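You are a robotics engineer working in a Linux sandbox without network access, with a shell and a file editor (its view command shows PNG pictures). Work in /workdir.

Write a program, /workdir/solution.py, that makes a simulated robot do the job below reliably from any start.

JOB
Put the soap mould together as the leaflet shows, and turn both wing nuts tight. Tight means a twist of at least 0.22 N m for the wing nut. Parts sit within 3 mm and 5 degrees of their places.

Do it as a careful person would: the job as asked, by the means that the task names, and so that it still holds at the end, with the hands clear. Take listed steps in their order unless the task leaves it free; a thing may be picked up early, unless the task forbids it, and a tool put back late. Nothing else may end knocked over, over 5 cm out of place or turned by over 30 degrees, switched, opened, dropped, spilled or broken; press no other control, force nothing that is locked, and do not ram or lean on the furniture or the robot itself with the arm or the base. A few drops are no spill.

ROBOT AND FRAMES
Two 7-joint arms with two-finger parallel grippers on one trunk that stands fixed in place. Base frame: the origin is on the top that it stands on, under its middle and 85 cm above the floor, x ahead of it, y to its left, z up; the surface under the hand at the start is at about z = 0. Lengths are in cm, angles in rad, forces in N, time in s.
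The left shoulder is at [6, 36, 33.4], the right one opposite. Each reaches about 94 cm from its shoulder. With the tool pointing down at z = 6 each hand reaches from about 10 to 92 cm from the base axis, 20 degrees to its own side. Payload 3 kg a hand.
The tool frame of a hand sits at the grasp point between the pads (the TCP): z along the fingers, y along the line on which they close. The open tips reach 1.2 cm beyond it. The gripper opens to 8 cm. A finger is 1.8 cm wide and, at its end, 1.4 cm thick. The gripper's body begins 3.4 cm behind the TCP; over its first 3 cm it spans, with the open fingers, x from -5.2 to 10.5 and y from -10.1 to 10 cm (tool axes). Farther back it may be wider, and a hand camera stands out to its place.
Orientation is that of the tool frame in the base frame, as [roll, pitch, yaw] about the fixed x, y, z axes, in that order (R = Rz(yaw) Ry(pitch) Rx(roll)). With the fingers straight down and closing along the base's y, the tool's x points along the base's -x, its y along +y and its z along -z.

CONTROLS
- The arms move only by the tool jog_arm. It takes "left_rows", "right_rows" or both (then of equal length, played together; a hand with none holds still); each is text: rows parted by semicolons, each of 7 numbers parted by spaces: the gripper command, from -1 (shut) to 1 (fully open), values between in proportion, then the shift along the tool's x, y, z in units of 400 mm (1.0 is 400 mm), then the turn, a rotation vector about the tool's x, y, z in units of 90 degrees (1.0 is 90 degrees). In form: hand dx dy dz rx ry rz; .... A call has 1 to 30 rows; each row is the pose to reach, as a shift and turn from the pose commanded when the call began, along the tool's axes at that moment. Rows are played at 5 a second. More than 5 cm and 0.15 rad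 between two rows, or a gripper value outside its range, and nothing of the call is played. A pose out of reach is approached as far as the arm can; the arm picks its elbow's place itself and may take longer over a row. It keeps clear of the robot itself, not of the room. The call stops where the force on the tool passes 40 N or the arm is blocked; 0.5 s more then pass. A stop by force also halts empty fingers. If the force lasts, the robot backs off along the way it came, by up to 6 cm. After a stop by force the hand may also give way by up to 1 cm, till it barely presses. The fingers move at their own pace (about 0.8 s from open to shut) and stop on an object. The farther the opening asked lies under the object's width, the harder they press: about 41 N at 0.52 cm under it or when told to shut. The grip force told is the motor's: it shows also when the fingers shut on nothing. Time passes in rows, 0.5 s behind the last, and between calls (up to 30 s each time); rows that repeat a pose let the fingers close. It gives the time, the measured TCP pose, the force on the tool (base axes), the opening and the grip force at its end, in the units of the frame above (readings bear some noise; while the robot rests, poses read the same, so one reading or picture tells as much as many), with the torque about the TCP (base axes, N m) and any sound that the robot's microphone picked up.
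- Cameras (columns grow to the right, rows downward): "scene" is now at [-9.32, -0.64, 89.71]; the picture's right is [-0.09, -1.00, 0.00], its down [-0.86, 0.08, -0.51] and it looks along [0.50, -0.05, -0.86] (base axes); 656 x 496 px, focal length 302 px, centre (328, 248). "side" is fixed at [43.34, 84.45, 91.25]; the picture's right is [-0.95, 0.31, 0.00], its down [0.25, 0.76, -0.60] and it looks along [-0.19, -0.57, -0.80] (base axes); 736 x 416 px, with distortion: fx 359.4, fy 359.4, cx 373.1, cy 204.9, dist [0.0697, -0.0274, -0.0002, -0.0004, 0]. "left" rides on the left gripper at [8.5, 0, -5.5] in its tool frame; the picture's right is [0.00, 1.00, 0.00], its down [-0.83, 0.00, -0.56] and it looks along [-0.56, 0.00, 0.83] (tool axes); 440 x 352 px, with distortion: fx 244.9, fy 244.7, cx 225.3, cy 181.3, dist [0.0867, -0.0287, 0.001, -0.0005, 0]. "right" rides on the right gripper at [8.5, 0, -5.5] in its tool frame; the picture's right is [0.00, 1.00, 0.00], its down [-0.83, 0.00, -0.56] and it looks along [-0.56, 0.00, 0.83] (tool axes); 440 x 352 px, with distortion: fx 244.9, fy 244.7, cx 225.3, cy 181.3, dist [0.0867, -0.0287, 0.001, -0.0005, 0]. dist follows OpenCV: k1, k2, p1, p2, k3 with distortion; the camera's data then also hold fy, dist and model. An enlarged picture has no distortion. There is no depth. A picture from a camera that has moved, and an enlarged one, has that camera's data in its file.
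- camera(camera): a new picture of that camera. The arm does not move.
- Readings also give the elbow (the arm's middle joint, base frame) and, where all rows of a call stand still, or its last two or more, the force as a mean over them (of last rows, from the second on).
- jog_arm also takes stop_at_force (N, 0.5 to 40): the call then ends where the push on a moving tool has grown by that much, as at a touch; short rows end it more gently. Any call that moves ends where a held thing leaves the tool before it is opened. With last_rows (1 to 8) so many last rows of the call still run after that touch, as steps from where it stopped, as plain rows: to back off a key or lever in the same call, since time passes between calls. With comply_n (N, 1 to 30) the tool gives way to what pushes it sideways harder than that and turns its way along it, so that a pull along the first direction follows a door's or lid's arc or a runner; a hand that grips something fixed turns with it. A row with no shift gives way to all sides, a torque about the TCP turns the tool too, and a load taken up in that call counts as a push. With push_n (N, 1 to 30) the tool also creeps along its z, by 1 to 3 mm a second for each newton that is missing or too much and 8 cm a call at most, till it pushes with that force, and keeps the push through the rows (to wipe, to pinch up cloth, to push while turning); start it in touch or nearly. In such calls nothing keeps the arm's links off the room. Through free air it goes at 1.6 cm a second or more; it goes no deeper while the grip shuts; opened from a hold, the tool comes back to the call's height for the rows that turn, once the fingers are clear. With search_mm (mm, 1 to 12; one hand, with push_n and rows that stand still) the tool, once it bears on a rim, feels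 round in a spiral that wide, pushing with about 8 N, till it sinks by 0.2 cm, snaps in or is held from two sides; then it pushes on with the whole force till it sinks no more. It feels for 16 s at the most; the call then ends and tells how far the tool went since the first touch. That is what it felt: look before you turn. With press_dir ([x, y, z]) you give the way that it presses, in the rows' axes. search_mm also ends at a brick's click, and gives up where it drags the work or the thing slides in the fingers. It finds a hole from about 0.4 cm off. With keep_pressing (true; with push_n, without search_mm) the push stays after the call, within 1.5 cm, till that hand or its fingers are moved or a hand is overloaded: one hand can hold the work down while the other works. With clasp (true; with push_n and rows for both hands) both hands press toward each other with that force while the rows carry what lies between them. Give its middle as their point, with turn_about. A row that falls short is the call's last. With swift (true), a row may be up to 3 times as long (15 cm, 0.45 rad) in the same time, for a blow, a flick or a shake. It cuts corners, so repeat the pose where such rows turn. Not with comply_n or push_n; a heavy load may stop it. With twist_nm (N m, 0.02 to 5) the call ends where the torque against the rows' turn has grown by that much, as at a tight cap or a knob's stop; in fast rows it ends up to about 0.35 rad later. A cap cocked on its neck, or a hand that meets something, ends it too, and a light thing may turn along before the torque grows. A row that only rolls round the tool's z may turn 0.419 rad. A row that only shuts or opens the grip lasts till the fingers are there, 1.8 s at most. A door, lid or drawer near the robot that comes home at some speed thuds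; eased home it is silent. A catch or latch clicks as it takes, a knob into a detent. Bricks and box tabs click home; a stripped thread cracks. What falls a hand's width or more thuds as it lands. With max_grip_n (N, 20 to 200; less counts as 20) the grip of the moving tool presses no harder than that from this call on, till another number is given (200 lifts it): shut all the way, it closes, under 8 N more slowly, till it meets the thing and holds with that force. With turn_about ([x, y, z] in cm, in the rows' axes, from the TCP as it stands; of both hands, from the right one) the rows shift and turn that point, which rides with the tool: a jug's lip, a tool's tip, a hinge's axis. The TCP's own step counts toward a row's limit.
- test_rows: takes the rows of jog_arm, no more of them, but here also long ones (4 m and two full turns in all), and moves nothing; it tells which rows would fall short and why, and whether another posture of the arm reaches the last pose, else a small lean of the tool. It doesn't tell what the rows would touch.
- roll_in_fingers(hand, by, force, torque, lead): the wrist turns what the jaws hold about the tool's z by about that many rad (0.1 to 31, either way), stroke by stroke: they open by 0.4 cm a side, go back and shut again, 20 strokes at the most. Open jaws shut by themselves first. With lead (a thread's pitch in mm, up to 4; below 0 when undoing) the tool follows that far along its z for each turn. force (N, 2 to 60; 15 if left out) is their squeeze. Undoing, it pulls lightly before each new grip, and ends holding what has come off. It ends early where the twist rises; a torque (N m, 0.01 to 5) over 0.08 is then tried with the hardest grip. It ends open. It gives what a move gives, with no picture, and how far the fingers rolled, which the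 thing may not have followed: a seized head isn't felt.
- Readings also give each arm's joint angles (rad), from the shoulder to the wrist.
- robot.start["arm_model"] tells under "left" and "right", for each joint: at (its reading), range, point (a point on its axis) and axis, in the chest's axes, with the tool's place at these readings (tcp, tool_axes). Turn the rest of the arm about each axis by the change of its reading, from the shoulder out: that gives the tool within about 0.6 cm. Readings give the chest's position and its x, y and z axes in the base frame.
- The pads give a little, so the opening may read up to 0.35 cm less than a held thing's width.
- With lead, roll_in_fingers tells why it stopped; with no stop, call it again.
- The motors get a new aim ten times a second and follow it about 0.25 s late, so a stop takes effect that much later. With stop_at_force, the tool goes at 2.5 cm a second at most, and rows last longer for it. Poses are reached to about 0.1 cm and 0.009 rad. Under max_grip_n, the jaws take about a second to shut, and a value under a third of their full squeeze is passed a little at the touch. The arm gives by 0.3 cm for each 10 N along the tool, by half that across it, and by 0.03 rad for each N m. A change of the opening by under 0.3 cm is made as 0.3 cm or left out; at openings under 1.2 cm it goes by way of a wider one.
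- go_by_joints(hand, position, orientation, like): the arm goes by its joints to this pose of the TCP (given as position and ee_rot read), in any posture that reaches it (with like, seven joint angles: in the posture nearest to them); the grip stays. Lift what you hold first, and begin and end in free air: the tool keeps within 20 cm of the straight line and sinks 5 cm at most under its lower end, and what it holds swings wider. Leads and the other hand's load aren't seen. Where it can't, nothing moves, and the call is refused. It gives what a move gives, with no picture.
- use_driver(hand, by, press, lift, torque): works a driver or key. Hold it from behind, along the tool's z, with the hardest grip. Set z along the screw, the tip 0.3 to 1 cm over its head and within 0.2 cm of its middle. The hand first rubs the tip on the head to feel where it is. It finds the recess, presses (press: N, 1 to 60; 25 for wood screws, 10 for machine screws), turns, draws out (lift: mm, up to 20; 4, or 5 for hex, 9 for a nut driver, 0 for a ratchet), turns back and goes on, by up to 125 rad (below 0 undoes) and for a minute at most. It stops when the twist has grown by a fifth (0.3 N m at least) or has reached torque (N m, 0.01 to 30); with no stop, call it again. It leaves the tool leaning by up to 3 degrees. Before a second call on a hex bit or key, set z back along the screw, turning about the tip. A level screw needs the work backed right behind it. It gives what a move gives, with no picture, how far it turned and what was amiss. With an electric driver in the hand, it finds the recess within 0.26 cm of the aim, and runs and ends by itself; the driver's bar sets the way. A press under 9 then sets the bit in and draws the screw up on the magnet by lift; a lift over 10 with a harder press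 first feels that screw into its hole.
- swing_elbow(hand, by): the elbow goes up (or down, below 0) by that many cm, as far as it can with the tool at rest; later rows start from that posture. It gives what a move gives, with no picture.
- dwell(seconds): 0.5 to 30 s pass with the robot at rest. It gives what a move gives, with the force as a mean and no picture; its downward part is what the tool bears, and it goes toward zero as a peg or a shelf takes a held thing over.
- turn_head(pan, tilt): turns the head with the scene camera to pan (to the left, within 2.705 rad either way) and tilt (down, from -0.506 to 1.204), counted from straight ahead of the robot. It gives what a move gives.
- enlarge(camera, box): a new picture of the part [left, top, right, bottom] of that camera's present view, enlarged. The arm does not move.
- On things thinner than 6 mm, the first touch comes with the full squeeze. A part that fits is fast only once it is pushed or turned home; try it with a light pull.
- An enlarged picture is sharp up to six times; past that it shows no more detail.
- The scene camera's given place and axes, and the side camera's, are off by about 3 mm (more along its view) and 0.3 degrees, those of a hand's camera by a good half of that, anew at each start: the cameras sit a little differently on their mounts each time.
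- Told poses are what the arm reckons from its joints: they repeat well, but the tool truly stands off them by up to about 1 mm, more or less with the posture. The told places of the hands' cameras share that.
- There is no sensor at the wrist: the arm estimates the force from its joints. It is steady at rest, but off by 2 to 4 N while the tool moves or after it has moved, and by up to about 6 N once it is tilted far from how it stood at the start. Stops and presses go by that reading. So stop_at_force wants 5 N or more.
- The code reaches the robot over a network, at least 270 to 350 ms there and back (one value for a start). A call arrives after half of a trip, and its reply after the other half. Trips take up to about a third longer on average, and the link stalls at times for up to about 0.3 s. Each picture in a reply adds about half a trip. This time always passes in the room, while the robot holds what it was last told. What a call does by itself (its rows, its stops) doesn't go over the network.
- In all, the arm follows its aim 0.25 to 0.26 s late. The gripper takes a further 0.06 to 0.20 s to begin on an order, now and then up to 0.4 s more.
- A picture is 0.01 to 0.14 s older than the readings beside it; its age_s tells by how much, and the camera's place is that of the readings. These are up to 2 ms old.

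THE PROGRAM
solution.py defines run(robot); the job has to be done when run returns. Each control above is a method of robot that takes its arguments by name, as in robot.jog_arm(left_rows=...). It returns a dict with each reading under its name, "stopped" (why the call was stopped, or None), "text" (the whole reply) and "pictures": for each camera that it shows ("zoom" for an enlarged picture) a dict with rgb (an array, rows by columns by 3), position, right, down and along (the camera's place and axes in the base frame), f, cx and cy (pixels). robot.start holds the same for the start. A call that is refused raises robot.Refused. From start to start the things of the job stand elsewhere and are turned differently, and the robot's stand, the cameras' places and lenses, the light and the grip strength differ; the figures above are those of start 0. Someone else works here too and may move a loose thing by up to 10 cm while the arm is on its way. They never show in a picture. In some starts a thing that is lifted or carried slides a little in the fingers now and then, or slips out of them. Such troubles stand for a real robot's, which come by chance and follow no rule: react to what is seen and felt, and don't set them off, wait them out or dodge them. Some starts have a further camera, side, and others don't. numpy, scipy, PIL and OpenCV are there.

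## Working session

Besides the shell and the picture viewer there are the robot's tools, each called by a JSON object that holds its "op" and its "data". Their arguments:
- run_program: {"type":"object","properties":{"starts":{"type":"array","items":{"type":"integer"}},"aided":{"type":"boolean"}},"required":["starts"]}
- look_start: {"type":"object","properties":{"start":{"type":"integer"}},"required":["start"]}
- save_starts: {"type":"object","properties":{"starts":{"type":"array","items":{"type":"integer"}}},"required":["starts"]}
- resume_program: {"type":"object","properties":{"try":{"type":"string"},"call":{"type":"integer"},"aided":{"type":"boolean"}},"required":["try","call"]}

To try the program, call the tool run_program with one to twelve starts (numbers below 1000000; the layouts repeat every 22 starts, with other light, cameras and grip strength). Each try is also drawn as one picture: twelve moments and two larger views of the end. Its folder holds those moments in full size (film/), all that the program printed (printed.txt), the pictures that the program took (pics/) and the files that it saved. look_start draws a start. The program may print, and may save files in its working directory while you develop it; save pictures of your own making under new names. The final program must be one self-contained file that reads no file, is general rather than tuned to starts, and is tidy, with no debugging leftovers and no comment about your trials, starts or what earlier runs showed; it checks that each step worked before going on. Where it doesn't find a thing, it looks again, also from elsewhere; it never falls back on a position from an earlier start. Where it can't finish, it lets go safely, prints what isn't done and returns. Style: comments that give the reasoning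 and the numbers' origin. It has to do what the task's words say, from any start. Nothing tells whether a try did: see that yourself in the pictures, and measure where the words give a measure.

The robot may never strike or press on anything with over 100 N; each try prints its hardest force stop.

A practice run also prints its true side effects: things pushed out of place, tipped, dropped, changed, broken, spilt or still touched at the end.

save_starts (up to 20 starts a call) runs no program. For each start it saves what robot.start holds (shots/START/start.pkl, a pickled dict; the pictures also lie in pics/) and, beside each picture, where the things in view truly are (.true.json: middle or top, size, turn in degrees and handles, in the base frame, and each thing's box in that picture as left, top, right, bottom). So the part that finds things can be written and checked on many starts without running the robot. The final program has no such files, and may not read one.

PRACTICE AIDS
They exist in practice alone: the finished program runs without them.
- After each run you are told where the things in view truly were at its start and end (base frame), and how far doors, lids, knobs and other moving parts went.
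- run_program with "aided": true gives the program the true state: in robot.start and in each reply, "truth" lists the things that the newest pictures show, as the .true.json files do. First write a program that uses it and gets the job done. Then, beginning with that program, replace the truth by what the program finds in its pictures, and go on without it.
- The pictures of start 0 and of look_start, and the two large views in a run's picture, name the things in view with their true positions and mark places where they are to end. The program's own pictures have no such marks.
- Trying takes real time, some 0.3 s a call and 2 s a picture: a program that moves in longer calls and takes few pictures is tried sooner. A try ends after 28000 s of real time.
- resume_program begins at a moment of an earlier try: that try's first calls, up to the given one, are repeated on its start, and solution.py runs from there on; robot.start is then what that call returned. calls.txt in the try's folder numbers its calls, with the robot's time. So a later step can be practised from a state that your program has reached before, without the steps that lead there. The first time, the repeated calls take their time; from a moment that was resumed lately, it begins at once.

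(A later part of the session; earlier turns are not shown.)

```bash
cd /workdir && cmp solution.py dev/solution_060.py && echo same; ls runs | tail -10
```

```text
same
059_start209
059_start210
060_start211
060_start212
060_start213
060_start214
060_start215
060_start216
060_start217
060_start218
```

{"op": "run_program", "data": {"starts": [220,221,222,223,225,226,227]}}

```text
start 220: the program ran to its end; ended at 1074 s after 554 calls; force stops 0; side effects: none; picture: runs/061_start220/film.png
truly, at the start (base frame, cm): mould side middle [28.3, 28.8, 3.7], turned 0.0 degrees; mould side middle [28.3, 21.0, 3.7], turned 0.0 degrees; long divider middle [28.3, 24.9, 3.7], turned 0.0 degrees; mould end middle [30.3, -13.7, 3.4], turned 0.0 degrees; mould end middle [30.3, -17.0, 3.4], turned 0.0 degrees; cross divider middle [30.3, -19.9, 3.4], turned 0.0 degrees; cross divider middle [30.3, -22.6, 3.4], turned 0.0 degrees; cross divider middle [30.3, -25.3, 3.4], turned 0.0 degrees; clamp block middle [18.1, 13.1, 3.6], turned -90.0 degrees; clamp block middle [18.1, 5.1, 3.6], turned -90.0 degrees; wing nut middle [15.4, -6.0, 1.7], turned 129.0 degrees; wing nut middle [17.0, -14.3, 1.7], turned -103.0 degrees; shutter crank middle [65.1, -23.0, 38.4], turned to 0.0 degrees (shut 0.0, open 360.0); stain spray trigger middle [45.3, 20.3, 18.3], turned to -0.0 degrees (shut 0.0, open 18.0); sprayer pump handle middle [58.0, 7.0, 24.1], slid to 0.0 (shut 0.0, open 9.0); stain spray middle [48.5, 20.8, 11.8], turned -170.0 degrees
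truly, at the end (base frame, cm): mould side middle [25.9, 3.1, 4.6], turned 90.0 degrees; mould side middle [37.5, 3.0, 4.6], turned -90.0 degrees; long divider middle [31.7, 3.0, 4.6], turned 90.0 degrees; mould end middle [31.8, 11.9, 4.9], turned 180.0 degrees; mould end middle [31.6, -5.7, 4.9], turned 0.0 degrees; cross divider middle [31.7, 3.1, 4.9], turned 0.0 degrees; cross divider middle [31.8, 7.3, 4.9], turned -180.0 degrees; cross divider middle [31.7, -1.2, 4.9], turned 180.0 degrees; clamp block middle [31.7, 13.8, 5.4], turned 90.0 degrees; clamp block middle [31.7, -7.6, 5.4], turned -91.0 degrees; wing nut middle [31.6, -8.3, 9.1], turned -114.0 degrees; wing nut middle [31.7, 14.5, 9.1], turned -159.0 degrees; softener pump middle [59.0, 64.0, 22.9], slid to -0.0 (shut 0.0, open 1.3); water pitcher middle [23.6, 79.0, 8.5], turned -125.0 degrees; soap mould leaflet middle [42.4, 52.8, 13.3], turned -90.0 degrees; detergent dispenser middle [61.0, 78.0, 10.0], turned -90.0 degrees
truly, parts that move: shutter crank turns from 0 (shut) to 360 (open) degrees: 0 at the start, 0 to 0 on the way, 0 at the end; stain spray trigger turns from 0 (shut) to 18 (open) degrees: -0 at the start, -0 to -0 on the way, -0 at the end; sprayer pump handle slides from 0 (shut) to 90 (open) mm: 0 at the start, 0 to 0 on the way, 0 at the end; sprayer trigger button slides from 0 (shut) to 4 (open) mm: -0 at the start, -0 to -0 on the way, -0 at the end; soap flaker crank turns from 0 (shut) to 360 (open) degrees: 0 at the start, 0 to 0 on the way, 0 at the end; grater drum turns from 0 (shut) to 360 (open) degrees: 0 at the start, 0 to 0 on the way, 0 at the end; softener pump slides from 0 (shut) to 13 (open) mm: -0 at the start, -0 to -0 on the way, -0 at the end;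 flake drawer slides from 0 (shut) to 80 (open) mm: 0 at the start, 0 to 0 on the way, 0 at the end
Not done: a wing nut does not show in its seat. Steps left: wing nut.

start 221: the program ran to its end; ended at 1010 s after 531 calls; force stops 0; side effects: none; picture: runs/061_start221/film.png
truly, at the start (base frame, cm): mould side middle [33.3, 23.8, 3.7], turned 0.0 degrees; mould side middle [33.3, 16.0, 3.7], turned 0.0 degrees; long divider middle [33.3, 19.9, 3.7], turned 0.0 degrees; mould end middle [25.0, -30.9, 3.1], turned -88.0 degrees; mould end middle [35.3, -22.0, 3.4], turned 0.0 degrees; cross divider middle [35.3, -24.9, 3.4], turned 0.0 degrees; cross divider middle [35.3, -27.6, 3.4], turned 0.0 degrees; cross divider middle [35.3, -30.3, 3.4], turned 0.0 degrees; clamp block middle [23.1, 8.2, 3.6], turned -90.0 degrees; clamp block middle [23.6, -9.2, 3.6], turned -35.0 degrees; wing nut middle [42.8, -17.9, 1.7], turned -23.0 degrees; wing nut middle [24.8, -16.6, 1.7], turned 2.0 degrees; sprayer pump handle middle [63.0, 2.0, 24.1], slid to 0.0 (shut 0.0, open 9.0); sprayer trigger button middle [63.0, -3.8, 21.0], slid to -0.0 (shut 0.0, open 0.4); grater drum middle [38.0, -43.0, 13.5], turned to 0.0 degrees (shut 0.0, open 360.0); stain spray trigger middle [50.3, 15.3, 18.3], turned to -0.0 degrees (shut 0.0, open 18.0)
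truly, at the end (base frame, cm): mould side middle [30.8, -1.9, 4.6], turned 90.0 degrees; mould side middle [42.4, -2.0, 4.6], turned -90.0 degrees; long divider middle [36.6, -1.9, 4.6], turned 90.0 degrees; mould end middle [36.6, -10.8, 4.9], turned -180.0 degrees; mould end middle [36.7, 6.9, 4.9], turned 0.0 degrees; cross divider middle [36.6, -2.0, 4.9], turned 0.0 degrees; cross divider middle [36.7, 2.3, 4.9], turned 0.0 degrees; cross divider middle [36.6, -6.2, 4.9], turned 180.0 degrees; clamp block middle [36.7, -12.7, 5.4], turned -90.0 degrees; clamp block middle [36.7, 8.9, 5.4], turned 90.0 degrees; wing nut middle [36.6, -13.3, 9.1], turned -163.0 degrees; wing nut middle [36.7, 9.5, 9.1], turned 94.0 degrees; water pitcher middle [28.6, 74.0, 8.5], turned -125.0 degrees; hand-crank washer lid middle [52.8, 100.0, 24.0], turned to -0.0 degrees (shut 0.0, open 100.0); detergent pump middle [64.0, 73.0, 22.9], slid to -0.0 (shut 0.0, open 1.3); softener pump middle [64.0, 59.0, 22.9], slid to -0.0 (shut 0.0, open 1.3)
truly, parts that move: sprayer pump handle slides from 0 (shut) to 90 (open) mm: 0 at the start, 0 to 0 on the way, 0 at the end; sprayer trigger button slides from 0 (shut) to 4 (open) mm: -0 at the start, -0 to -0 on the way, -0 at the end; grater drum turns from 0 (shut) to 360 (open) degrees: 0 at the start, 0 to 0 on the way, 0 at the end; stain spray trigger turns from 0 (shut) to 18 (open) degrees: -0 at the start, -0 to -0 on the way, -0 at the end; soap flaker crank turns from 0 (shut) to 360 (open) degrees: 0 at the start, 0 to 0 on the way, 0 at the end; flake drawer slides from 0 (shut) to 80 (open) mm: 0 at the start, 0 to 0 on the way, 0 at the end; softener pump slides from 0 (shut) to 13 (open) mm: -0 at the start, -0 to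 -0 on the way, -0 at the end; hand-crank washer lid turns from 0 (shut) to 100 (open) degrees: -0 at the start, -0 to -0 on the way, -0 at the end
Setback: the wing nut is not in the fingers
The mould is together and both wing nuts are tight.

start 222: the program ran to its end; ended at 1133 s after 573 calls; force stops 0; side effects: none; picture: runs/061_start222/film.png
truly, at the start (base frame, cm): mould side middle [33.3, 33.8, 3.7], turned 0.0 degrees; mould side middle [33.3, 26.0, 3.7], turned 0.0 degrees; long divider middle [33.3, 29.9, 3.7], turned 0.0 degrees; mould end middle [35.3, -8.7, 3.4], turned 0.0 degrees; mould end middle [35.3, -12.0, 3.4], turned 0.0 degrees; cross divider middle [35.3, -14.9, 3.4], turned 0.0 degrees; cross divider middle [35.3, -17.6, 3.4], turned 0.0 degrees; cross divider middle [35.3, -20.3, 3.4], turned 0.0 degrees; clamp block middle [23.1, 18.2, 3.6], turned -90.0 degrees; clamp block middle [23.8, -21.3, 3.6], turned 39.0 degrees; wing nut middle [24.7, -3.9, 1.7], turned -162.0 degrees; wing nut middle [20.8, -14.3, 1.7], turned -50.0 degrees; sprayer pump handle middle [63.0, 12.0, 24.1], slid to 0.0 (shut 0.0, open 9.0); stain spray trigger middle [50.3, 25.3, 18.3], turned to -0.0 degrees (shut 0.0, open 18.0); pressure sprayer middle [63.0, 11.3, 10.5], turned 90.0 degrees; stain spray middle [53.5, 25.8, 11.8], turned -170.0 degrees
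truly, at the end (base frame, cm): mould side middle [30.8, 8.1, 4.6], turned 90.0 degrees; mould side middle [42.4, 8.0, 4.6], turned -90.0 degrees; long divider middle [36.6, 8.1, 4.6], turned 90.0 degrees; mould end middle [36.6, 16.9, 4.9], turned 0.0 degrees; mould end middle [36.5, -0.8, 4.9], turned 0.0 degrees; cross divider middle [36.5, 8.0, 4.9], turned 0.0 degrees; cross divider middle [36.5, 12.2, 4.9], turned 180.0 degrees; cross divider middle [36.5, 3.8, 4.9], turned 180.0 degrees; clamp block middle [36.6, 18.8, 5.4], turned 91.0 degrees; clamp block middle [36.6, -2.7, 5.4], turned -90.0 degrees; wing nut middle [36.6, -3.3, 9.1], turned -178.0 degrees; wing nut middle [36.6, 19.5, 9.1], turned 66.0 degrees; water pitcher middle [28.6, 84.0, 8.5], turned -125.0 degrees; softener pump middle [64.0, 69.0, 22.9], slid to -0.0 (shut 0.0, open 1.3); detergent pump middle [64.0, 83.0, 22.9], slid to -0.0 (shut 0.0, open 1.3); soap mould leaflet middle [47.4, 57.8, 13.3], turned -90.0 degrees
truly, parts that move: sprayer pump handle slides from 0 (shut) to 90 (open) mm: 0 at the start, 0 to 0 on the way, 0 at the end; stain spray trigger turns from 0 (shut) to 18 (open) degrees: -0 at the start, -0 to -0 on the way, -0 at the end; shutter crank turns from 0 (shut) to 360 (open) degrees: 0 at the start, 0 to 0 on the way, 0 at the end; grater drum turns from 0 (shut) to 360 (open) degrees: 0 at the start, 0 to 0 on the way, 0 at the end; soap flaker crank turns from 0 (shut) to 360 (open) degrees: 0 at the start, 0 to 0 on the way, 0 at the end; flake drawer slides from 0 (shut) to 80 (open) mm: 0 at the start, 0 to 0 on the way, 0 at the end; softener pump slides from 0 (shut) to 13 (open) mm: -0 at the start, -0 to -0 on the way, -0 at the end; detergent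 pump slides from 0 (shut) to 13 (open) mm: -0 at the start, -0 to -0 on the way, -0 at the end
The mould is together and both wing nuts are tight.

start 223: the program ran to its end; ended at 1288 s after 648 calls; force stops 0; side effects: none; picture: runs/061_start223/film.png
truly, at the start (base frame, cm): mould side middle [33.3, 28.8, 3.7], turned 0.0 degrees; mould side middle [33.3, 21.0, 3.7], turned 0.0 degrees; long divider middle [33.3, 24.9, 3.7], turned 0.0 degrees; mould end middle [35.3, -13.7, 3.4], turned 0.0 degrees; mould end middle [35.3, -17.0, 3.4], turned 0.0 degrees; cross divider middle [35.3, -19.9, 3.4], turned 0.0 degrees; cross divider middle [35.3, -22.6, 3.4], turned 0.0 degrees; cross divider middle [35.3, -25.3, 3.4], turned 0.0 degrees; clamp block middle [16.0, -10.0, 2.5], turned 177.0 degrees; clamp block middle [24.6, -4.7, 3.6], turned -75.0 degrees; wing nut middle [22.6, -25.7, 1.7], turned -27.0 degrees; wing nut middle [21.5, -14.7, 1.7], turned 22.0 degrees; sprayer pump handle middle [63.0, 7.0, 24.1], slid to 0.0 (shut 0.0, open 9.0); stain spray trigger middle [50.3, 20.3, 18.3], turned to -0.0 degrees (shut 0.0, open 18.0); stain spray middle [53.5, 20.8, 11.8], turned -170.0 degrees; grater drum middle [38.0, -38.0, 13.5], turned to 0.0 degrees (shut 0.0, open 360.0)
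truly, at the end (base frame, cm): mould side middle [30.9, 3.3, 4.6], turned 90.0 degrees; mould side middle [42.5, 3.2, 4.6], turned -90.0 degrees; long divider middle [36.7, 3.2, 4.6], turned 90.0 degrees; mould end middle [36.7, 12.1, 4.9], turned 0.0 degrees; mould end middle [36.6, -5.6, 4.9], turned -1.0 degrees; cross divider middle [36.8, 3.2, 4.9], turned 0.0 degrees; cross divider middle [36.8, -0.9, 4.9], turned 0.0 degrees; cross divider middle [36.7, 7.4, 4.9], turned 180.0 degrees; clamp block middle [36.7, -7.5, 5.4], turned -90.0 degrees; clamp block middle [36.8, 14.0, 5.4], turned 90.0 degrees; wing nut middle [36.6, -8.1, 9.1], turned 99.0 degrees; wing nut middle [36.8, 14.7, 9.1], turned -111.0 degrees; water pitcher middle [28.6, 79.0, 8.5], turned -125.0 degrees; detergent pump middle [64.1, 78.0, 22.9], slid to -0.0 (shut 0.0, open 1.3); softener pump middle [64.0, 64.0, 22.9], slid to -0.0 (shut 0.0, open 1.3); hand-crank washer lid middle [52.8, 105.0, 24.0], turned to -0.0 degrees (shut 0.0, open 100.0)
truly, parts that move: sprayer pump handle slides from 0 (shut) to 90 (open) mm: 0 at the start, 0 to 0 on the way, 0 at the end; stain spray trigger turns from 0 (shut) to 18 (open) degrees: -0 at the start, -0 to -0 on the way, -0 at the end; grater drum turns from 0 (shut) to 360 (open) degrees: 0 at the start, 0 to 0 on the way, 0 at the end; shutter crank turns from 0 (shut) to 360 (open) degrees: 0 at the start, 0 to 0 on the way, 0 at the end; soap flaker crank turns from 0 (shut) to 360 (open) degrees: 0 at the start, 0 to 0 on the way, 0 at the end; flake drawer slides from 0 (shut) to 80 (open) mm: 0 at the start, 0 to 0 on the way, 0 at the end; softener pump slides from 0 (shut) to 13 (open) mm: -0 at the start, -0 to -0 on the way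, -0 at the end; detergent pump slides from 0 (shut) to 13 (open) mm: -0 at the start, -0 to -0 on the way, -0 at the end
Setback: the side does not stand in its seat
Setback: the end is not in the fingers
Setback: the left arm was stopped on its way: stopped (left hand): the held thing left the tool; the commanded pose is now the measured one
Setback: the left arm was stopped on its way: stopped (left hand): the held thing left the tool; the commanded pose is now the measured one
The mould is together and both wing nuts are tight.

start 225: the program ran to its end; ended at 818 s after 421 calls; force stops 10, the hardest at 56 N; side effects: none; picture: runs/061_start225/film.png
truly, at the start (base frame, cm): mould side middle [33.3, 23.8, 3.7], turned 0.0 degrees; mould side middle [33.3, 16.0, 3.7], turned 0.0 degrees; long divider middle [33.3, 19.9, 3.7], turned 0.0 degrees; mould end middle [35.3, -18.7, 3.4], turned 0.0 degrees; mould end middle [35.3, -22.0, 3.4], turned 0.0 degrees; cross divider middle [35.3, -24.9, 3.4], turned 0.0 degrees; cross divider middle [35.3, -27.6, 3.4], turned 0.0 degrees; cross divider middle [35.3, -30.3, 3.4], turned 0.0 degrees; clamp block middle [23.1, 8.1, 3.6], turned -90.0 degrees; clamp block middle [23.1, 0.1, 3.6], turned -90.0 degrees; wing nut middle [19.0, -25.4, 0.8], turned 171.0 degrees; wing nut middle [23.9, -10.0, 1.7], turned -8.0 degrees; sprayer pump handle middle [63.0, 2.0, 24.1], slid to 0.0 (shut 0.0, open 9.0); sprayer trigger button middle [63.0, -3.8, 21.0], slid to -0.0 (shut 0.0, open 0.4); grater drum middle [38.0, -43.0, 13.5], turned to 0.0 degrees (shut 0.0, open 360.0); stain spray trigger middle [50.3, 15.3, 18.3], turned to -0.0 degrees (shut 0.0, open 18.0)
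truly, at the end (base frame, cm): mould side middle [30.9, -1.9, 4.6], turned 90.0 degrees; mould side middle [42.5, -1.8, 4.6], turned -90.0 degrees; long divider middle [36.7, -2.2, 2.9], turned 90.0 degrees; mould end middle [35.3, -18.7, 3.4], turned 0.0 degrees; mould end middle [35.3, -22.0, 3.4], turned 0.0 degrees; cross divider middle [35.3, -24.9, 3.4], turned 0.0 degrees; cross divider middle [35.3, -27.6, 3.4], turned 0.0 degrees; cross divider middle [35.3, -30.3, 3.4], turned 0.0 degrees; clamp block middle [23.1, 8.1, 3.6], turned -90.0 degrees; clamp block middle [23.1, 0.1, 3.6], turned -90.0 degrees; wing nut middle [19.0, -25.4, 0.8], turned 172.0 degrees; wing nut middle [24.1, -10.0, 1.7], turned -8.0 degrees; water pitcher middle [28.6, 74.0, 8.5], turned -125.0 degrees; hand-crank washer lid middle [52.8, 100.0, 24.0], turned to -0.0 degrees (shut 0.0, open 100.0); detergent pump middle [64.0, 73.0, 22.9], slid to -0.0 (shut 0.0, open 1.3); softener pump middle [64.0, 59.0, 22.9], slid to -0.0 (shut 0.0, open 1.3)
truly, parts that move: sprayer pump handle slides from 0 (shut) to 90 (open) mm: 0 at the start, 0 to 0 on the way, 0 at the end; sprayer trigger button slides from 0 (shut) to 4 (open) mm: -0 at the start, -0 to -0 on the way, -0 at the end; grater drum turns from 0 (shut) to 360 (open) degrees: 0 at the start, 0 to 0 on the way, 0 at the end; stain spray trigger turns from 0 (shut) to 18 (open) degrees: -0 at the start, -0 to -0 on the way, -0 at the end; soap flaker crank turns from 0 (shut) to 360 (open) degrees: 0 at the start, 0 to 0 on the way, 0 at the end; softener pump slides from 0 (shut) to 13 (open) mm: -0 at the start, -0 to -0 on the way, -0 at the end; hand-crank washer lid turns from 0 (shut) to 100 (open) degrees: -0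 at the start, -0 to -0 on the way, -0 at the end; detergent pump slides from 0 (shut) to 13 (open) mm: -0 at the start, -0 to -0 on the way, -0 at the end
Setback: the right arm was stopped on its way: stopped (right hand): the held thing left the tool; the commanded pose is now the measured one
Setback: the long divider is no longer where it was
Setback: the long divider did not come along with the fingers
Setback: the long divider did not come along with the fingers
Setback: the long divider did not come along with the fingers
Setback: the long divider did not come along with the fingers
Setback: the long divider did not come along with the fingers
Setback: the long divider did not come along with the fingers
Setback: the long divider did not come along with the fingers
Setback: the long divider did not come along with the fingers
Setback: the long divider did not come along with the fingers
Setback: the long divider did not come along with the fingers
Not done: the long divider is not in. Steps left: long divider, end, end, cross divider, cross divider, cross divider, clamp block, clamp block, wing nut, wing nut.

start 226: the program ran to its end; ended at 1184 s after 632 calls; force stops 0; side effects: none; picture: runs/061_start226/film.png
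truly, at the start (base frame, cm): mould side middle [33.3, 33.8, 3.7], turned 0.0 degrees; mould side middle [33.3, 26.0, 3.7], turned 0.0 degrees; long divider middle [33.3, 29.9, 3.7], turned 0.0 degrees; mould end middle [35.3, -8.7, 3.4], turned 0.0 degrees; mould end middle [35.3, -12.0, 3.4], turned 0.0 degrees; cross divider middle [35.3, -14.9, 3.4], turned 0.0 degrees; cross divider middle [35.3, -17.6, 3.4], turned 0.0 degrees; cross divider middle [35.3, -20.3, 3.4], turned 0.0 degrees; clamp block middle [23.1, 18.2, 3.6], turned -90.0 degrees; clamp block middle [16.2, -14.3, 1.3], turned 53.0 degrees; wing nut middle [18.9, -10.4, 0.8], turned 20.0 degrees; wing nut middle [24.9, 0.6, 1.7], turned -166.0 degrees; sprayer pump handle middle [63.0, 12.0, 24.1], slid to 0.0 (shut 0.0, open 9.0); stain spray trigger middle [50.3, 25.3, 18.3], turned to -0.0 degrees (shut 0.0, open 18.0); sprayer trigger button middle [63.0, 6.2, 21.0], slid to -0.0 (shut 0.0, open 0.4); shutter crank middle [70.1, -18.0, 38.4], turned to 0.0 degrees (shut 0.0, open 360.0)
truly, at the end (base frame, cm): mould side middle [30.9, 8.1, 4.6], turned 89.0 degrees; mould side middle [42.6, 8.0, 4.6], turned -90.0 degrees; long divider middle [36.8, 8.1, 4.6], turned 89.0 degrees; mould end middle [36.8, 16.9, 4.9], turned 0.0 degrees; mould end middle [36.6, -0.7, 4.9], turned 0.0 degrees; cross divider middle [36.8, 8.1, 4.9], turned -1.0 degrees; cross divider middle [36.8, 12.3, 4.9], turned 179.0 degrees; cross divider middle [36.7, 3.8, 4.9], turned 179.0 degrees; clamp block middle [36.8, 18.8, 5.4], turned 89.0 degrees; clamp block middle [36.7, -2.7, 5.4], turned -91.0 degrees; wing nut middle [36.8, 19.6, 9.1], turned 92.0 degrees; wing nut middle [36.6, -3.2, 9.1],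 turned -155.0 degrees; water pitcher middle [28.6, 84.0, 8.5], turned -125.0 degrees; softener pump middle [64.0, 69.0, 22.9], slid to -0.0 (shut 0.0, open 1.3); detergent pump middle [64.0, 83.0, 22.9], slid to -0.0 (shut 0.0, open 1.3); soap mould leaflet middle [47.4, 57.8, 13.3], turned -90.0 degrees
truly, parts that move: sprayer pump handle slides from 0 (shut) to 90 (open) mm: 0 at the start, 0 to 0 on the way, 0 at the end; stain spray trigger turns from 0 (shut) to 18 (open) degrees: -0 at the start, -0 to -0 on the way, -0 at the end; sprayer trigger button slides from 0 (shut) to 4 (open) mm: -0 at the start, -0 to -0 on the way, -0 at the end; shutter crank turns from 0 (shut) to 360 (open) degrees: 0 at the start, 0 to 0 on the way, 0 at the end; soap flaker crank turns from 0 (shut) to 360 (open) degrees: 0 at the start, 0 to 0 on the way, 0 at the end; grater drum turns from 0 (shut) to 360 (open) degrees: 0 at the start, 0 to 0 on the way, 0 at the end; flake drawer slides from 0 (shut) to 80 (open) mm: 0 at the start, 0 to 0 on the way, 0 at the end; softener pump slides from 0 (shut) to 13 (open) mm: -0 at the start, -0 to -0 on the way, -0 at the end
Setback: the end is not in the fingers
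Setback: the left arm was stopped on its way: stopped (left hand): the held thing left the tool; the commanded pose is now the measured one
The mould is together and both wing nuts are tight.

start 227: the program ran to its end; ended at 1133 s after 583 calls; force stops 0; side effects: none; picture: runs/061_start227/film.png
truly, at the start (base frame, cm): mould side middle [33.3, 23.8, 3.7], turned 0.0 degrees; mould side middle [33.3, 16.0, 3.7], turned 0.0 degrees; long divider middle [33.3, 19.9, 3.7], turned 0.0 degrees; mould end middle [35.3, -18.7, 3.4], turned 0.0 degrees; mould end middle [24.5, -29.7, 3.1], turned 94.0 degrees; cross divider middle [35.3, -24.9, 3.4], turned 0.0 degrees; cross divider middle [35.3, -27.6, 3.4], turned 0.0 degrees; cross divider middle [35.3, -30.3, 3.4], turned 0.0 degrees; clamp block middle [23.1, 8.2, 3.6], turned -90.0 degrees; clamp block middle [16.5, -24.8, 1.3], turned 100.0 degrees; wing nut middle [23.1, -8.0, 2.0], turned -90.0 degrees; wing nut middle [24.2, -17.2, 1.7], turned -136.0 degrees; sprayer pump handle middle [63.0, 2.0, 24.1], slid to 0.0 (shut 0.0, open 9.0); stain spray trigger middle [50.3, 15.3, 18.3], turned to -0.0 degrees (shut 0.0, open 18.0); sprayer vent button middle [66.4, 2.0, 19.0], slid to -0.0 (shut 0.0, open 0.4); sprayer trigger button middle [63.0, -3.8, 21.0], slid to -0.0 (shut 0.0, open 0.4)
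truly, at the end (base frame, cm): mould side middle [30.9, -1.8, 4.6], turned 90.0 degrees; mould side middle [42.5, -1.9, 4.6], turned -90.0 degrees; long divider middle [36.7, -1.9, 4.6], turned 90.0 degrees; mould end middle [36.7, 7.0, 4.9], turned 180.0 degrees; mould end middle [36.6, -10.7, 4.9], turned 179.0 degrees; cross divider middle [36.6, -2.0, 4.9], turned -1.0 degrees; cross divider middle [36.7, 2.3, 4.9], turned -1.0 degrees; cross divider middle [36.7, -6.2, 4.9], turned 180.0 degrees; clamp block middle [36.8, 8.9, 5.4], turned 90.0 degrees; clamp block middle [36.6, -12.6, 5.4], turned -91.0 degrees; wing nut middle [36.8, 9.6, 9.1], turned -86.0 degrees; wing nut middle [36.6, -13.2, 9.1], turned 160.0 degrees; water pitcher middle [28.6, 74.0, 8.5], turned -125.0 degrees; hand-crank washer lid middle [52.8, 100.0, 24.0], turned to -0.0 degrees (shut 0.0, open 100.0); detergent pump middle [64.0, 73.0, 22.9], slid to -0.0 (shut 0.0, open 1.3); softener pump middle [64.0, 59.0, 22.9], slid to -0.0 (shut 0.0, open 1.3)
truly, parts that move: sprayer pump handle slides from 0 (shut) to 90 (open) mm: 0 at the start, 0 to 0 on the way, 0 at the end; stain spray trigger turns from 0 (shut) to 18 (open) degrees: -0 at the start, -0 to -0 on the way, -0 at the end; sprayer vent button slides from 0 (shut) to 4 (open) mm: -0 at the start, -0 to -0 on the way, -0 at the end; sprayer trigger button slides from 0 (shut) to 4 (open) mm: -0 at the start, -0 to -0 on the way, -0 at the end; grater drum turns from 0 (shut) to 360 (open) degrees: 0 at the start, 0 to 0 on the way, 0 at the end; soap flaker crank turns from 0 (shut) to 360 (open) degrees: 0 at the start, 0 to 0 on the way, 0 at the end; flake drawer slides from 0 (shut) to 80 (open) mm: 0 at the start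, 0 to 0 on the way, 0 at the end; softener pump slides from 0 (shut) to 13 (open) mm: -0 at the start, -0 to -0 on the way, -0 at the end
The mould is together and both wing nuts are tight.
```

```bash
cd /workdir && ls && cmp solution.py dev/solution_060.py && echo same && wc -l solution.py dev/src/* && cat runs/061_start220/printed.txt && cat runs/061_start225/printed.txt
```

```text
dev
pics
runs
shots
solution.py
start0
same
  2326 solution.py
    23 dev/src/00_head.py
    78 dev/src/10_geometry.py
   194 dev/src/20_shapes.py
   108 dev/src/25_bench.py
   161 dev/src/30_vision.py
   236 dev/src/35_search.py
   107 dev/src/40_chain.py
   290 dev/src/50_arm.py
   125 dev/src/55_eyes.py
   434 dev/src/60_plans.py
   332 dev/src/70_hands.py
   238 dev/src/80_job.py
  4652 total
Not done: a wing nut does not show in its seat. Steps left: wing nut.
Setback: the right arm was stopped on its way: stopped (right hand): the held thing left the tool; the commanded pose is now the measured one
Setback: the long divider is no longer where it was
Setback: the long divider did not come along with the fingers
Setback: the long divider did not come along with the fingers
Setback: the long divider did not come along with the fingers
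Setback: the long divider did not come along with the fingers
Setback: the long divider did not come along with the fingers
Setback: the long divider did not come along with the fingers
Setback: the long divider did not come along with the fingers
Setback: the long divider did not come along with the fingers
Setback: the long divider did not come along with the fingers
Setback: the long divider did not come along with the fingers
Not done: the long divider is not in. Steps left: long divider, end, end, cross divider, cross divider, cross divider, clamp block, clamp block, wing nut, wing nut.
```

```bash
cd /workdir && cat dev/src/80_job*
```

```text
# ----------------------------------------------------------------------------
# The job
# ----------------------------------------------------------------------------

QUARTER = turn(Z, 90 * DEG)
# The leaflet's steps: each part's kind and its seat in the frame of the mould. A nut goes as
# far as the start of its thread; a block's lip points at the middle.
LEAFLET = ([("side", shift(x, 0, GROOVE_FLOOR) @ QUARTER) for x in (SIDE_X, -SIDE_X)]
           + [("long divider", shift(0, 0, GROOVE_FLOOR) @ QUARTER)]
           + [("end", shift(0, y, BASE_TOP)) for y in (END_Y, -END_Y)]
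           + [("cross divider", shift(0, y, BASE_TOP)) for y in (0, CELL_Y, -CELL_Y)]
           + [("clamp block", shift(0, way * STUD_Y, BASE_TOP) @ turn(Z, -way * 90 * DEG)) for way in (1, -1)]
           + [("wing nut", shift(0, y, THREAD_TOP)) for y in (STUD_Y, -STUD_Y)])
KIT = collections.Counter(kind for kind, _ in LEAFLET)
# Places for the camera that between them look behind everything on the bench.
OUTLOOKS = [(31, -3, 50), (28, -20, 42), (30, 16, 42), (42, -6, 42)]


class Job:
    def __init__(self, robot):
        readings, self.bench = dict(robot.start), Bench()
        self.left, self.right = (Arm(robot, side, readings, self.bench) for side in ("left", "right"))
        self.left.other, self.right.other = self.right, self.left

    @property
    def arms(self):
        """Both arms, the one that is over the bench first."""
        return sorted((self.left, self.right), key=lambda arm: abs(arm.pose[1, 3]))

    def loose(self, kind):
        return [part for part in self.bench.parts if part.kind == kind and part.seat is None]

    def missing(self, kind):
        return KIT[kind] - sum(part.kind == kind for part in self.bench.parts)

    # Finding things

    def survey(self):
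        """Finds the base, measures both cameras on it and finds the parts."""
        bench = self.bench
        for arm in self.arms:
            arm.line(shift(-8, 0, max(4, 38 - arm.aim[2, 3])) @ arm.aim)
        for eye in OUTLOOKS:
            overlook(self.left, eye)
            picture = mosaic(self.left)
            frame, support = find_base(picture)
            if support > 0.45:
                break
        else:
            raise Setback("the base is nowhere to be seen")
        bench.frame = frame
        bench.parts = [Part(kind, frame @ slot) for kind, slot in SLOTS]
        calibrate(self.left, [picture])
        picture.wood = self.left.wood
        for part, (_, slot) in zip(bench.parts, SLOTS):
            part.pose = bench.frame @ slot
        play = (0.3, 0.05, 0.02, 0.02, 0.005, 0.005)  # a board can slide along its slot and lean a little
        bench.parts = [part for part in bench.parts
                       if verify(part.kind, part.pose, [picture], bench.hiders((part,)), play, 0.3)[1] > 0.37]
        self.search(picture)
        calibrate(self.right)

    def search(self, picture):
        """Looks closely at whatever in a wide picture may be a missing part."""
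        bench = self.bench
        guesses = {kind: [Part(kind, where) for where, score in sightings(kind, picture, bench) if score > 0.35]
                   for kind in KIT if self.missing(kind)}
        likely = {kind: parts[:self.missing(kind)] for kind, parts in guesses.items()}
        bench.parts += sum(likely.values(), [])  # to keep the hand off them meanwhile
        for kind, parts in guesses.items():
            for part in parts[:len(likely[kind]) + 2]:
                if part in bench.parts or self.missing(kind):
                    self.confirm(part)

    def confirm(self, part):
        """Keeps a part among the known ones only if close pictures show it near its pose."""
        bench = self.bench
        calibrated = [arm for arm in self.arms if arm.wood is not None]
        pictures = close_ups(calibrated, part.middle, part.shape.size / 2, edgewise(part))
        if part in bench.parts:
            bench.parts.remove(part)
        if pictures:
            where, support = recognise(part, pictures, bench)
            if support > 0.48:
                part.pose, part.seat, part.tight = at_rest(bench, part, where), None, False
                bench.parts.append(part)

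    def find(self, kind, seat):
        """Looks until no part of a kind is missing: in the seat, which it may have slipped into, then all over."""
        if self.missing(kind):
            self.confirm(Part(kind, self.bench.frame @ seat))
        for eye in OUTLOOKS:
            if self.missing(kind):
                overlook(self.left, eye)
                self.search(mosaic(self.left))
        if not self.loose(kind):
            raise Stuck(f"no {kind} is to be seen")

    # Putting together

    def move(self, plan):
        """Takes a part to another place on the floor, and looks how it has come to rest."""
        take(plan)
        set_down(plan.arm, plan.target)
        self.confirm(plan.part)

    def draw_out(self, plan):
        """Drags a part toward the open, and looks whether it has come along."""
        before = plan.part.middle
        drag(plan)
        self.confirm(plan.part)
        if np.linalg.norm(plan.part.middle - before) < 1:
            raise Setback(f"the {plan.part.kind} did not come along with the fingers")

    def fit_next(self, kind, seat):
        """One move toward a step of the leaflet: the plainest that is open."""
        self.left.errand = self.right.errand = None
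        for part in self.loose(kind):
            if kind == "wing nut" and np.abs(part.pose[2, [0, 2]]).max() < np.sin(NUT_ROLL / 2):
                self.confirm(part)  # it lay with level wings when it was seen, and may have rolled since
        self.find(kind, seat)
        parts, arms = self.loose(kind), self.arms
        for part, (_, target) in itertools.product(parts, seat_poses(self.bench, kind, seat)):
            if in_place(part, target):
                part.seat = inv(self.bench.frame) @ target
                return
        plan = cheapest(plan_fit(arms, part, seat) for part in parts)
        if not parts[0].is_board and (plan is None or plan.cost > AWKWARD):
            detour = cheapest(plan_detour(arms, part, seat) for part in parts)
            if detour and detour is cheapest([plan, detour]):
                return self.move(detour)
        if plan:
            take(plan)
            return put_in(plan.arm, plan.target)
        for part in parts:
            if kind != "wing nut" and (plans := plan_handover(arms, part, seat)):
                hand_over(*plans)
                return put_in(plans[1].arm, plans[1].target)
        if plan := cheapest(plan_rescue(arms, part, seat) for part in parts if not part.is_board):
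            return self.move(plan)
        # Only what lies on the floor can be dragged, not what has come to lie on the mould.
        if plan := cheapest(plan_drag(arms, part) for part in parts if part.middle[2] < 4.5):
            return self.draw_out(plan)
        for part in parts:
            self.confirm(part)
        raise Stuck(f"no hand gets at the {kind}")

    def free_hands(self):
        """Gets both hands empty and into free air. Returns the parts that they held."""
        held = [arm.held for arm in self.arms if arm.held]
        for arm in self.arms:
            if arm.held:
                with contextlib.suppress(Lost):
                    check_grip(arm)
                    put_back(arm)
            if arm.opening == 0:
                arm.grip(opening_for(arm.width))
            if arm.pose[2, 3] < 15:
                arm.line(arm.above(arm.aim, 4))
        return held

    def recover(self, setback):
        """Notes where a move went wrong, so that the next plan is another, and looks for what has gone astray."""
        print(f"Setback: {setback}")
        lost = [setback.part] if isinstance(setback, Lost) else []
        for arm in self.arms:
            if isinstance(setback, Stuck):
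                arm.mishaps.clear()  # with no other way known, those that were ruled out get another chance
            elif arm.errand is not None:
                arm.mishaps.append((arm.errand, GOT_AWAY if lost or "left the tool" in str(setback) else HELD_UP))
            arm.errand = None
        for part in lost + self.free_hands():
            self.confirm(part)

    def fitted(self, kind, seat):
        """The part of that kind that is in a seat, if one is."""
        return next((part for part in self.bench.seated() if part.kind == kind and gap(part.seat, seat)[0] < 1), None)

    def is_done(self, kind, seat):
        part = self.fitted(kind, seat)
        return part is not None and (kind != "wing nut" or part.tight)

    def steps_left(self):
        return [kind for kind, seat in LEAFLET if not self.is_done(kind, seat)]

    def assemble(self):
        for kind, seat in LEAFLET:
            # A lying nut takes up to six moves, and more if it falls. Three looks that bring up no way on are enough.
            patience = 24
            while not self.is_done(kind, seat):
                part = self.fitted(kind, seat)
                if patience <= 0:
                    raise Setback(f"the {kind} is not {'tight' if part else 'in'}")
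                patience -= 1
                try:
                    if part:
                        tighten(self.arms, part)
                    else:
                        self.fit_next(kind, seat)
                except Setback as setback:
                    patience -= 7 if isinstance(setback, Stuck) else 0
                    self.recover(setback)

    def inspect(self):
        """A last look at the whole mould, and a closer one where a part does not show clearly in its seat."""
        bench = self.bench

        def look(point, radius):
            pictures = close_ups(self.arms, point, radius) or []
            for picture in pictures:
                picture.camera = bench.frame @ inv(see_mould(bench, picture)) @ picture.camera
            return pictures

        def shows(part, pictures):
            fits = [verify(part.kind, part.pose, [picture], bench.hiders((part,)), (0.1,) * 3 + (0.02,) * 3, 0.25)
                    for picture in pictures]
            return any(support > 0.4 and gap(where, part.pose)[0] < 0.3 for where, support in fits)

        whole = look(carry(bench.frame, MOULD_TOP * Z), 13)
        for part in bench.seated():
            if not (shows(part, whole) or shows(part, look(part.middle, 7))):
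                part.seat = None
                raise Setback(f"a {part.kind} does not show in its seat")


def run(robot):
    job = Job(robot)
    try:
        job.survey()
        job.assemble()
        job.inspect()
        print("The mould is together and both wing nuts are tight.")
    except Exception as reason:  # whatever the trouble is, the hands still have to let go and get clear
        print(f"Not done: {reason}. Steps left: {', '.join(job.steps_left()) or 'none known'}.")
        job.free_hands()
    for arm in job.arms:
        with contextlib.suppress(Setback):
            arm.park()
```

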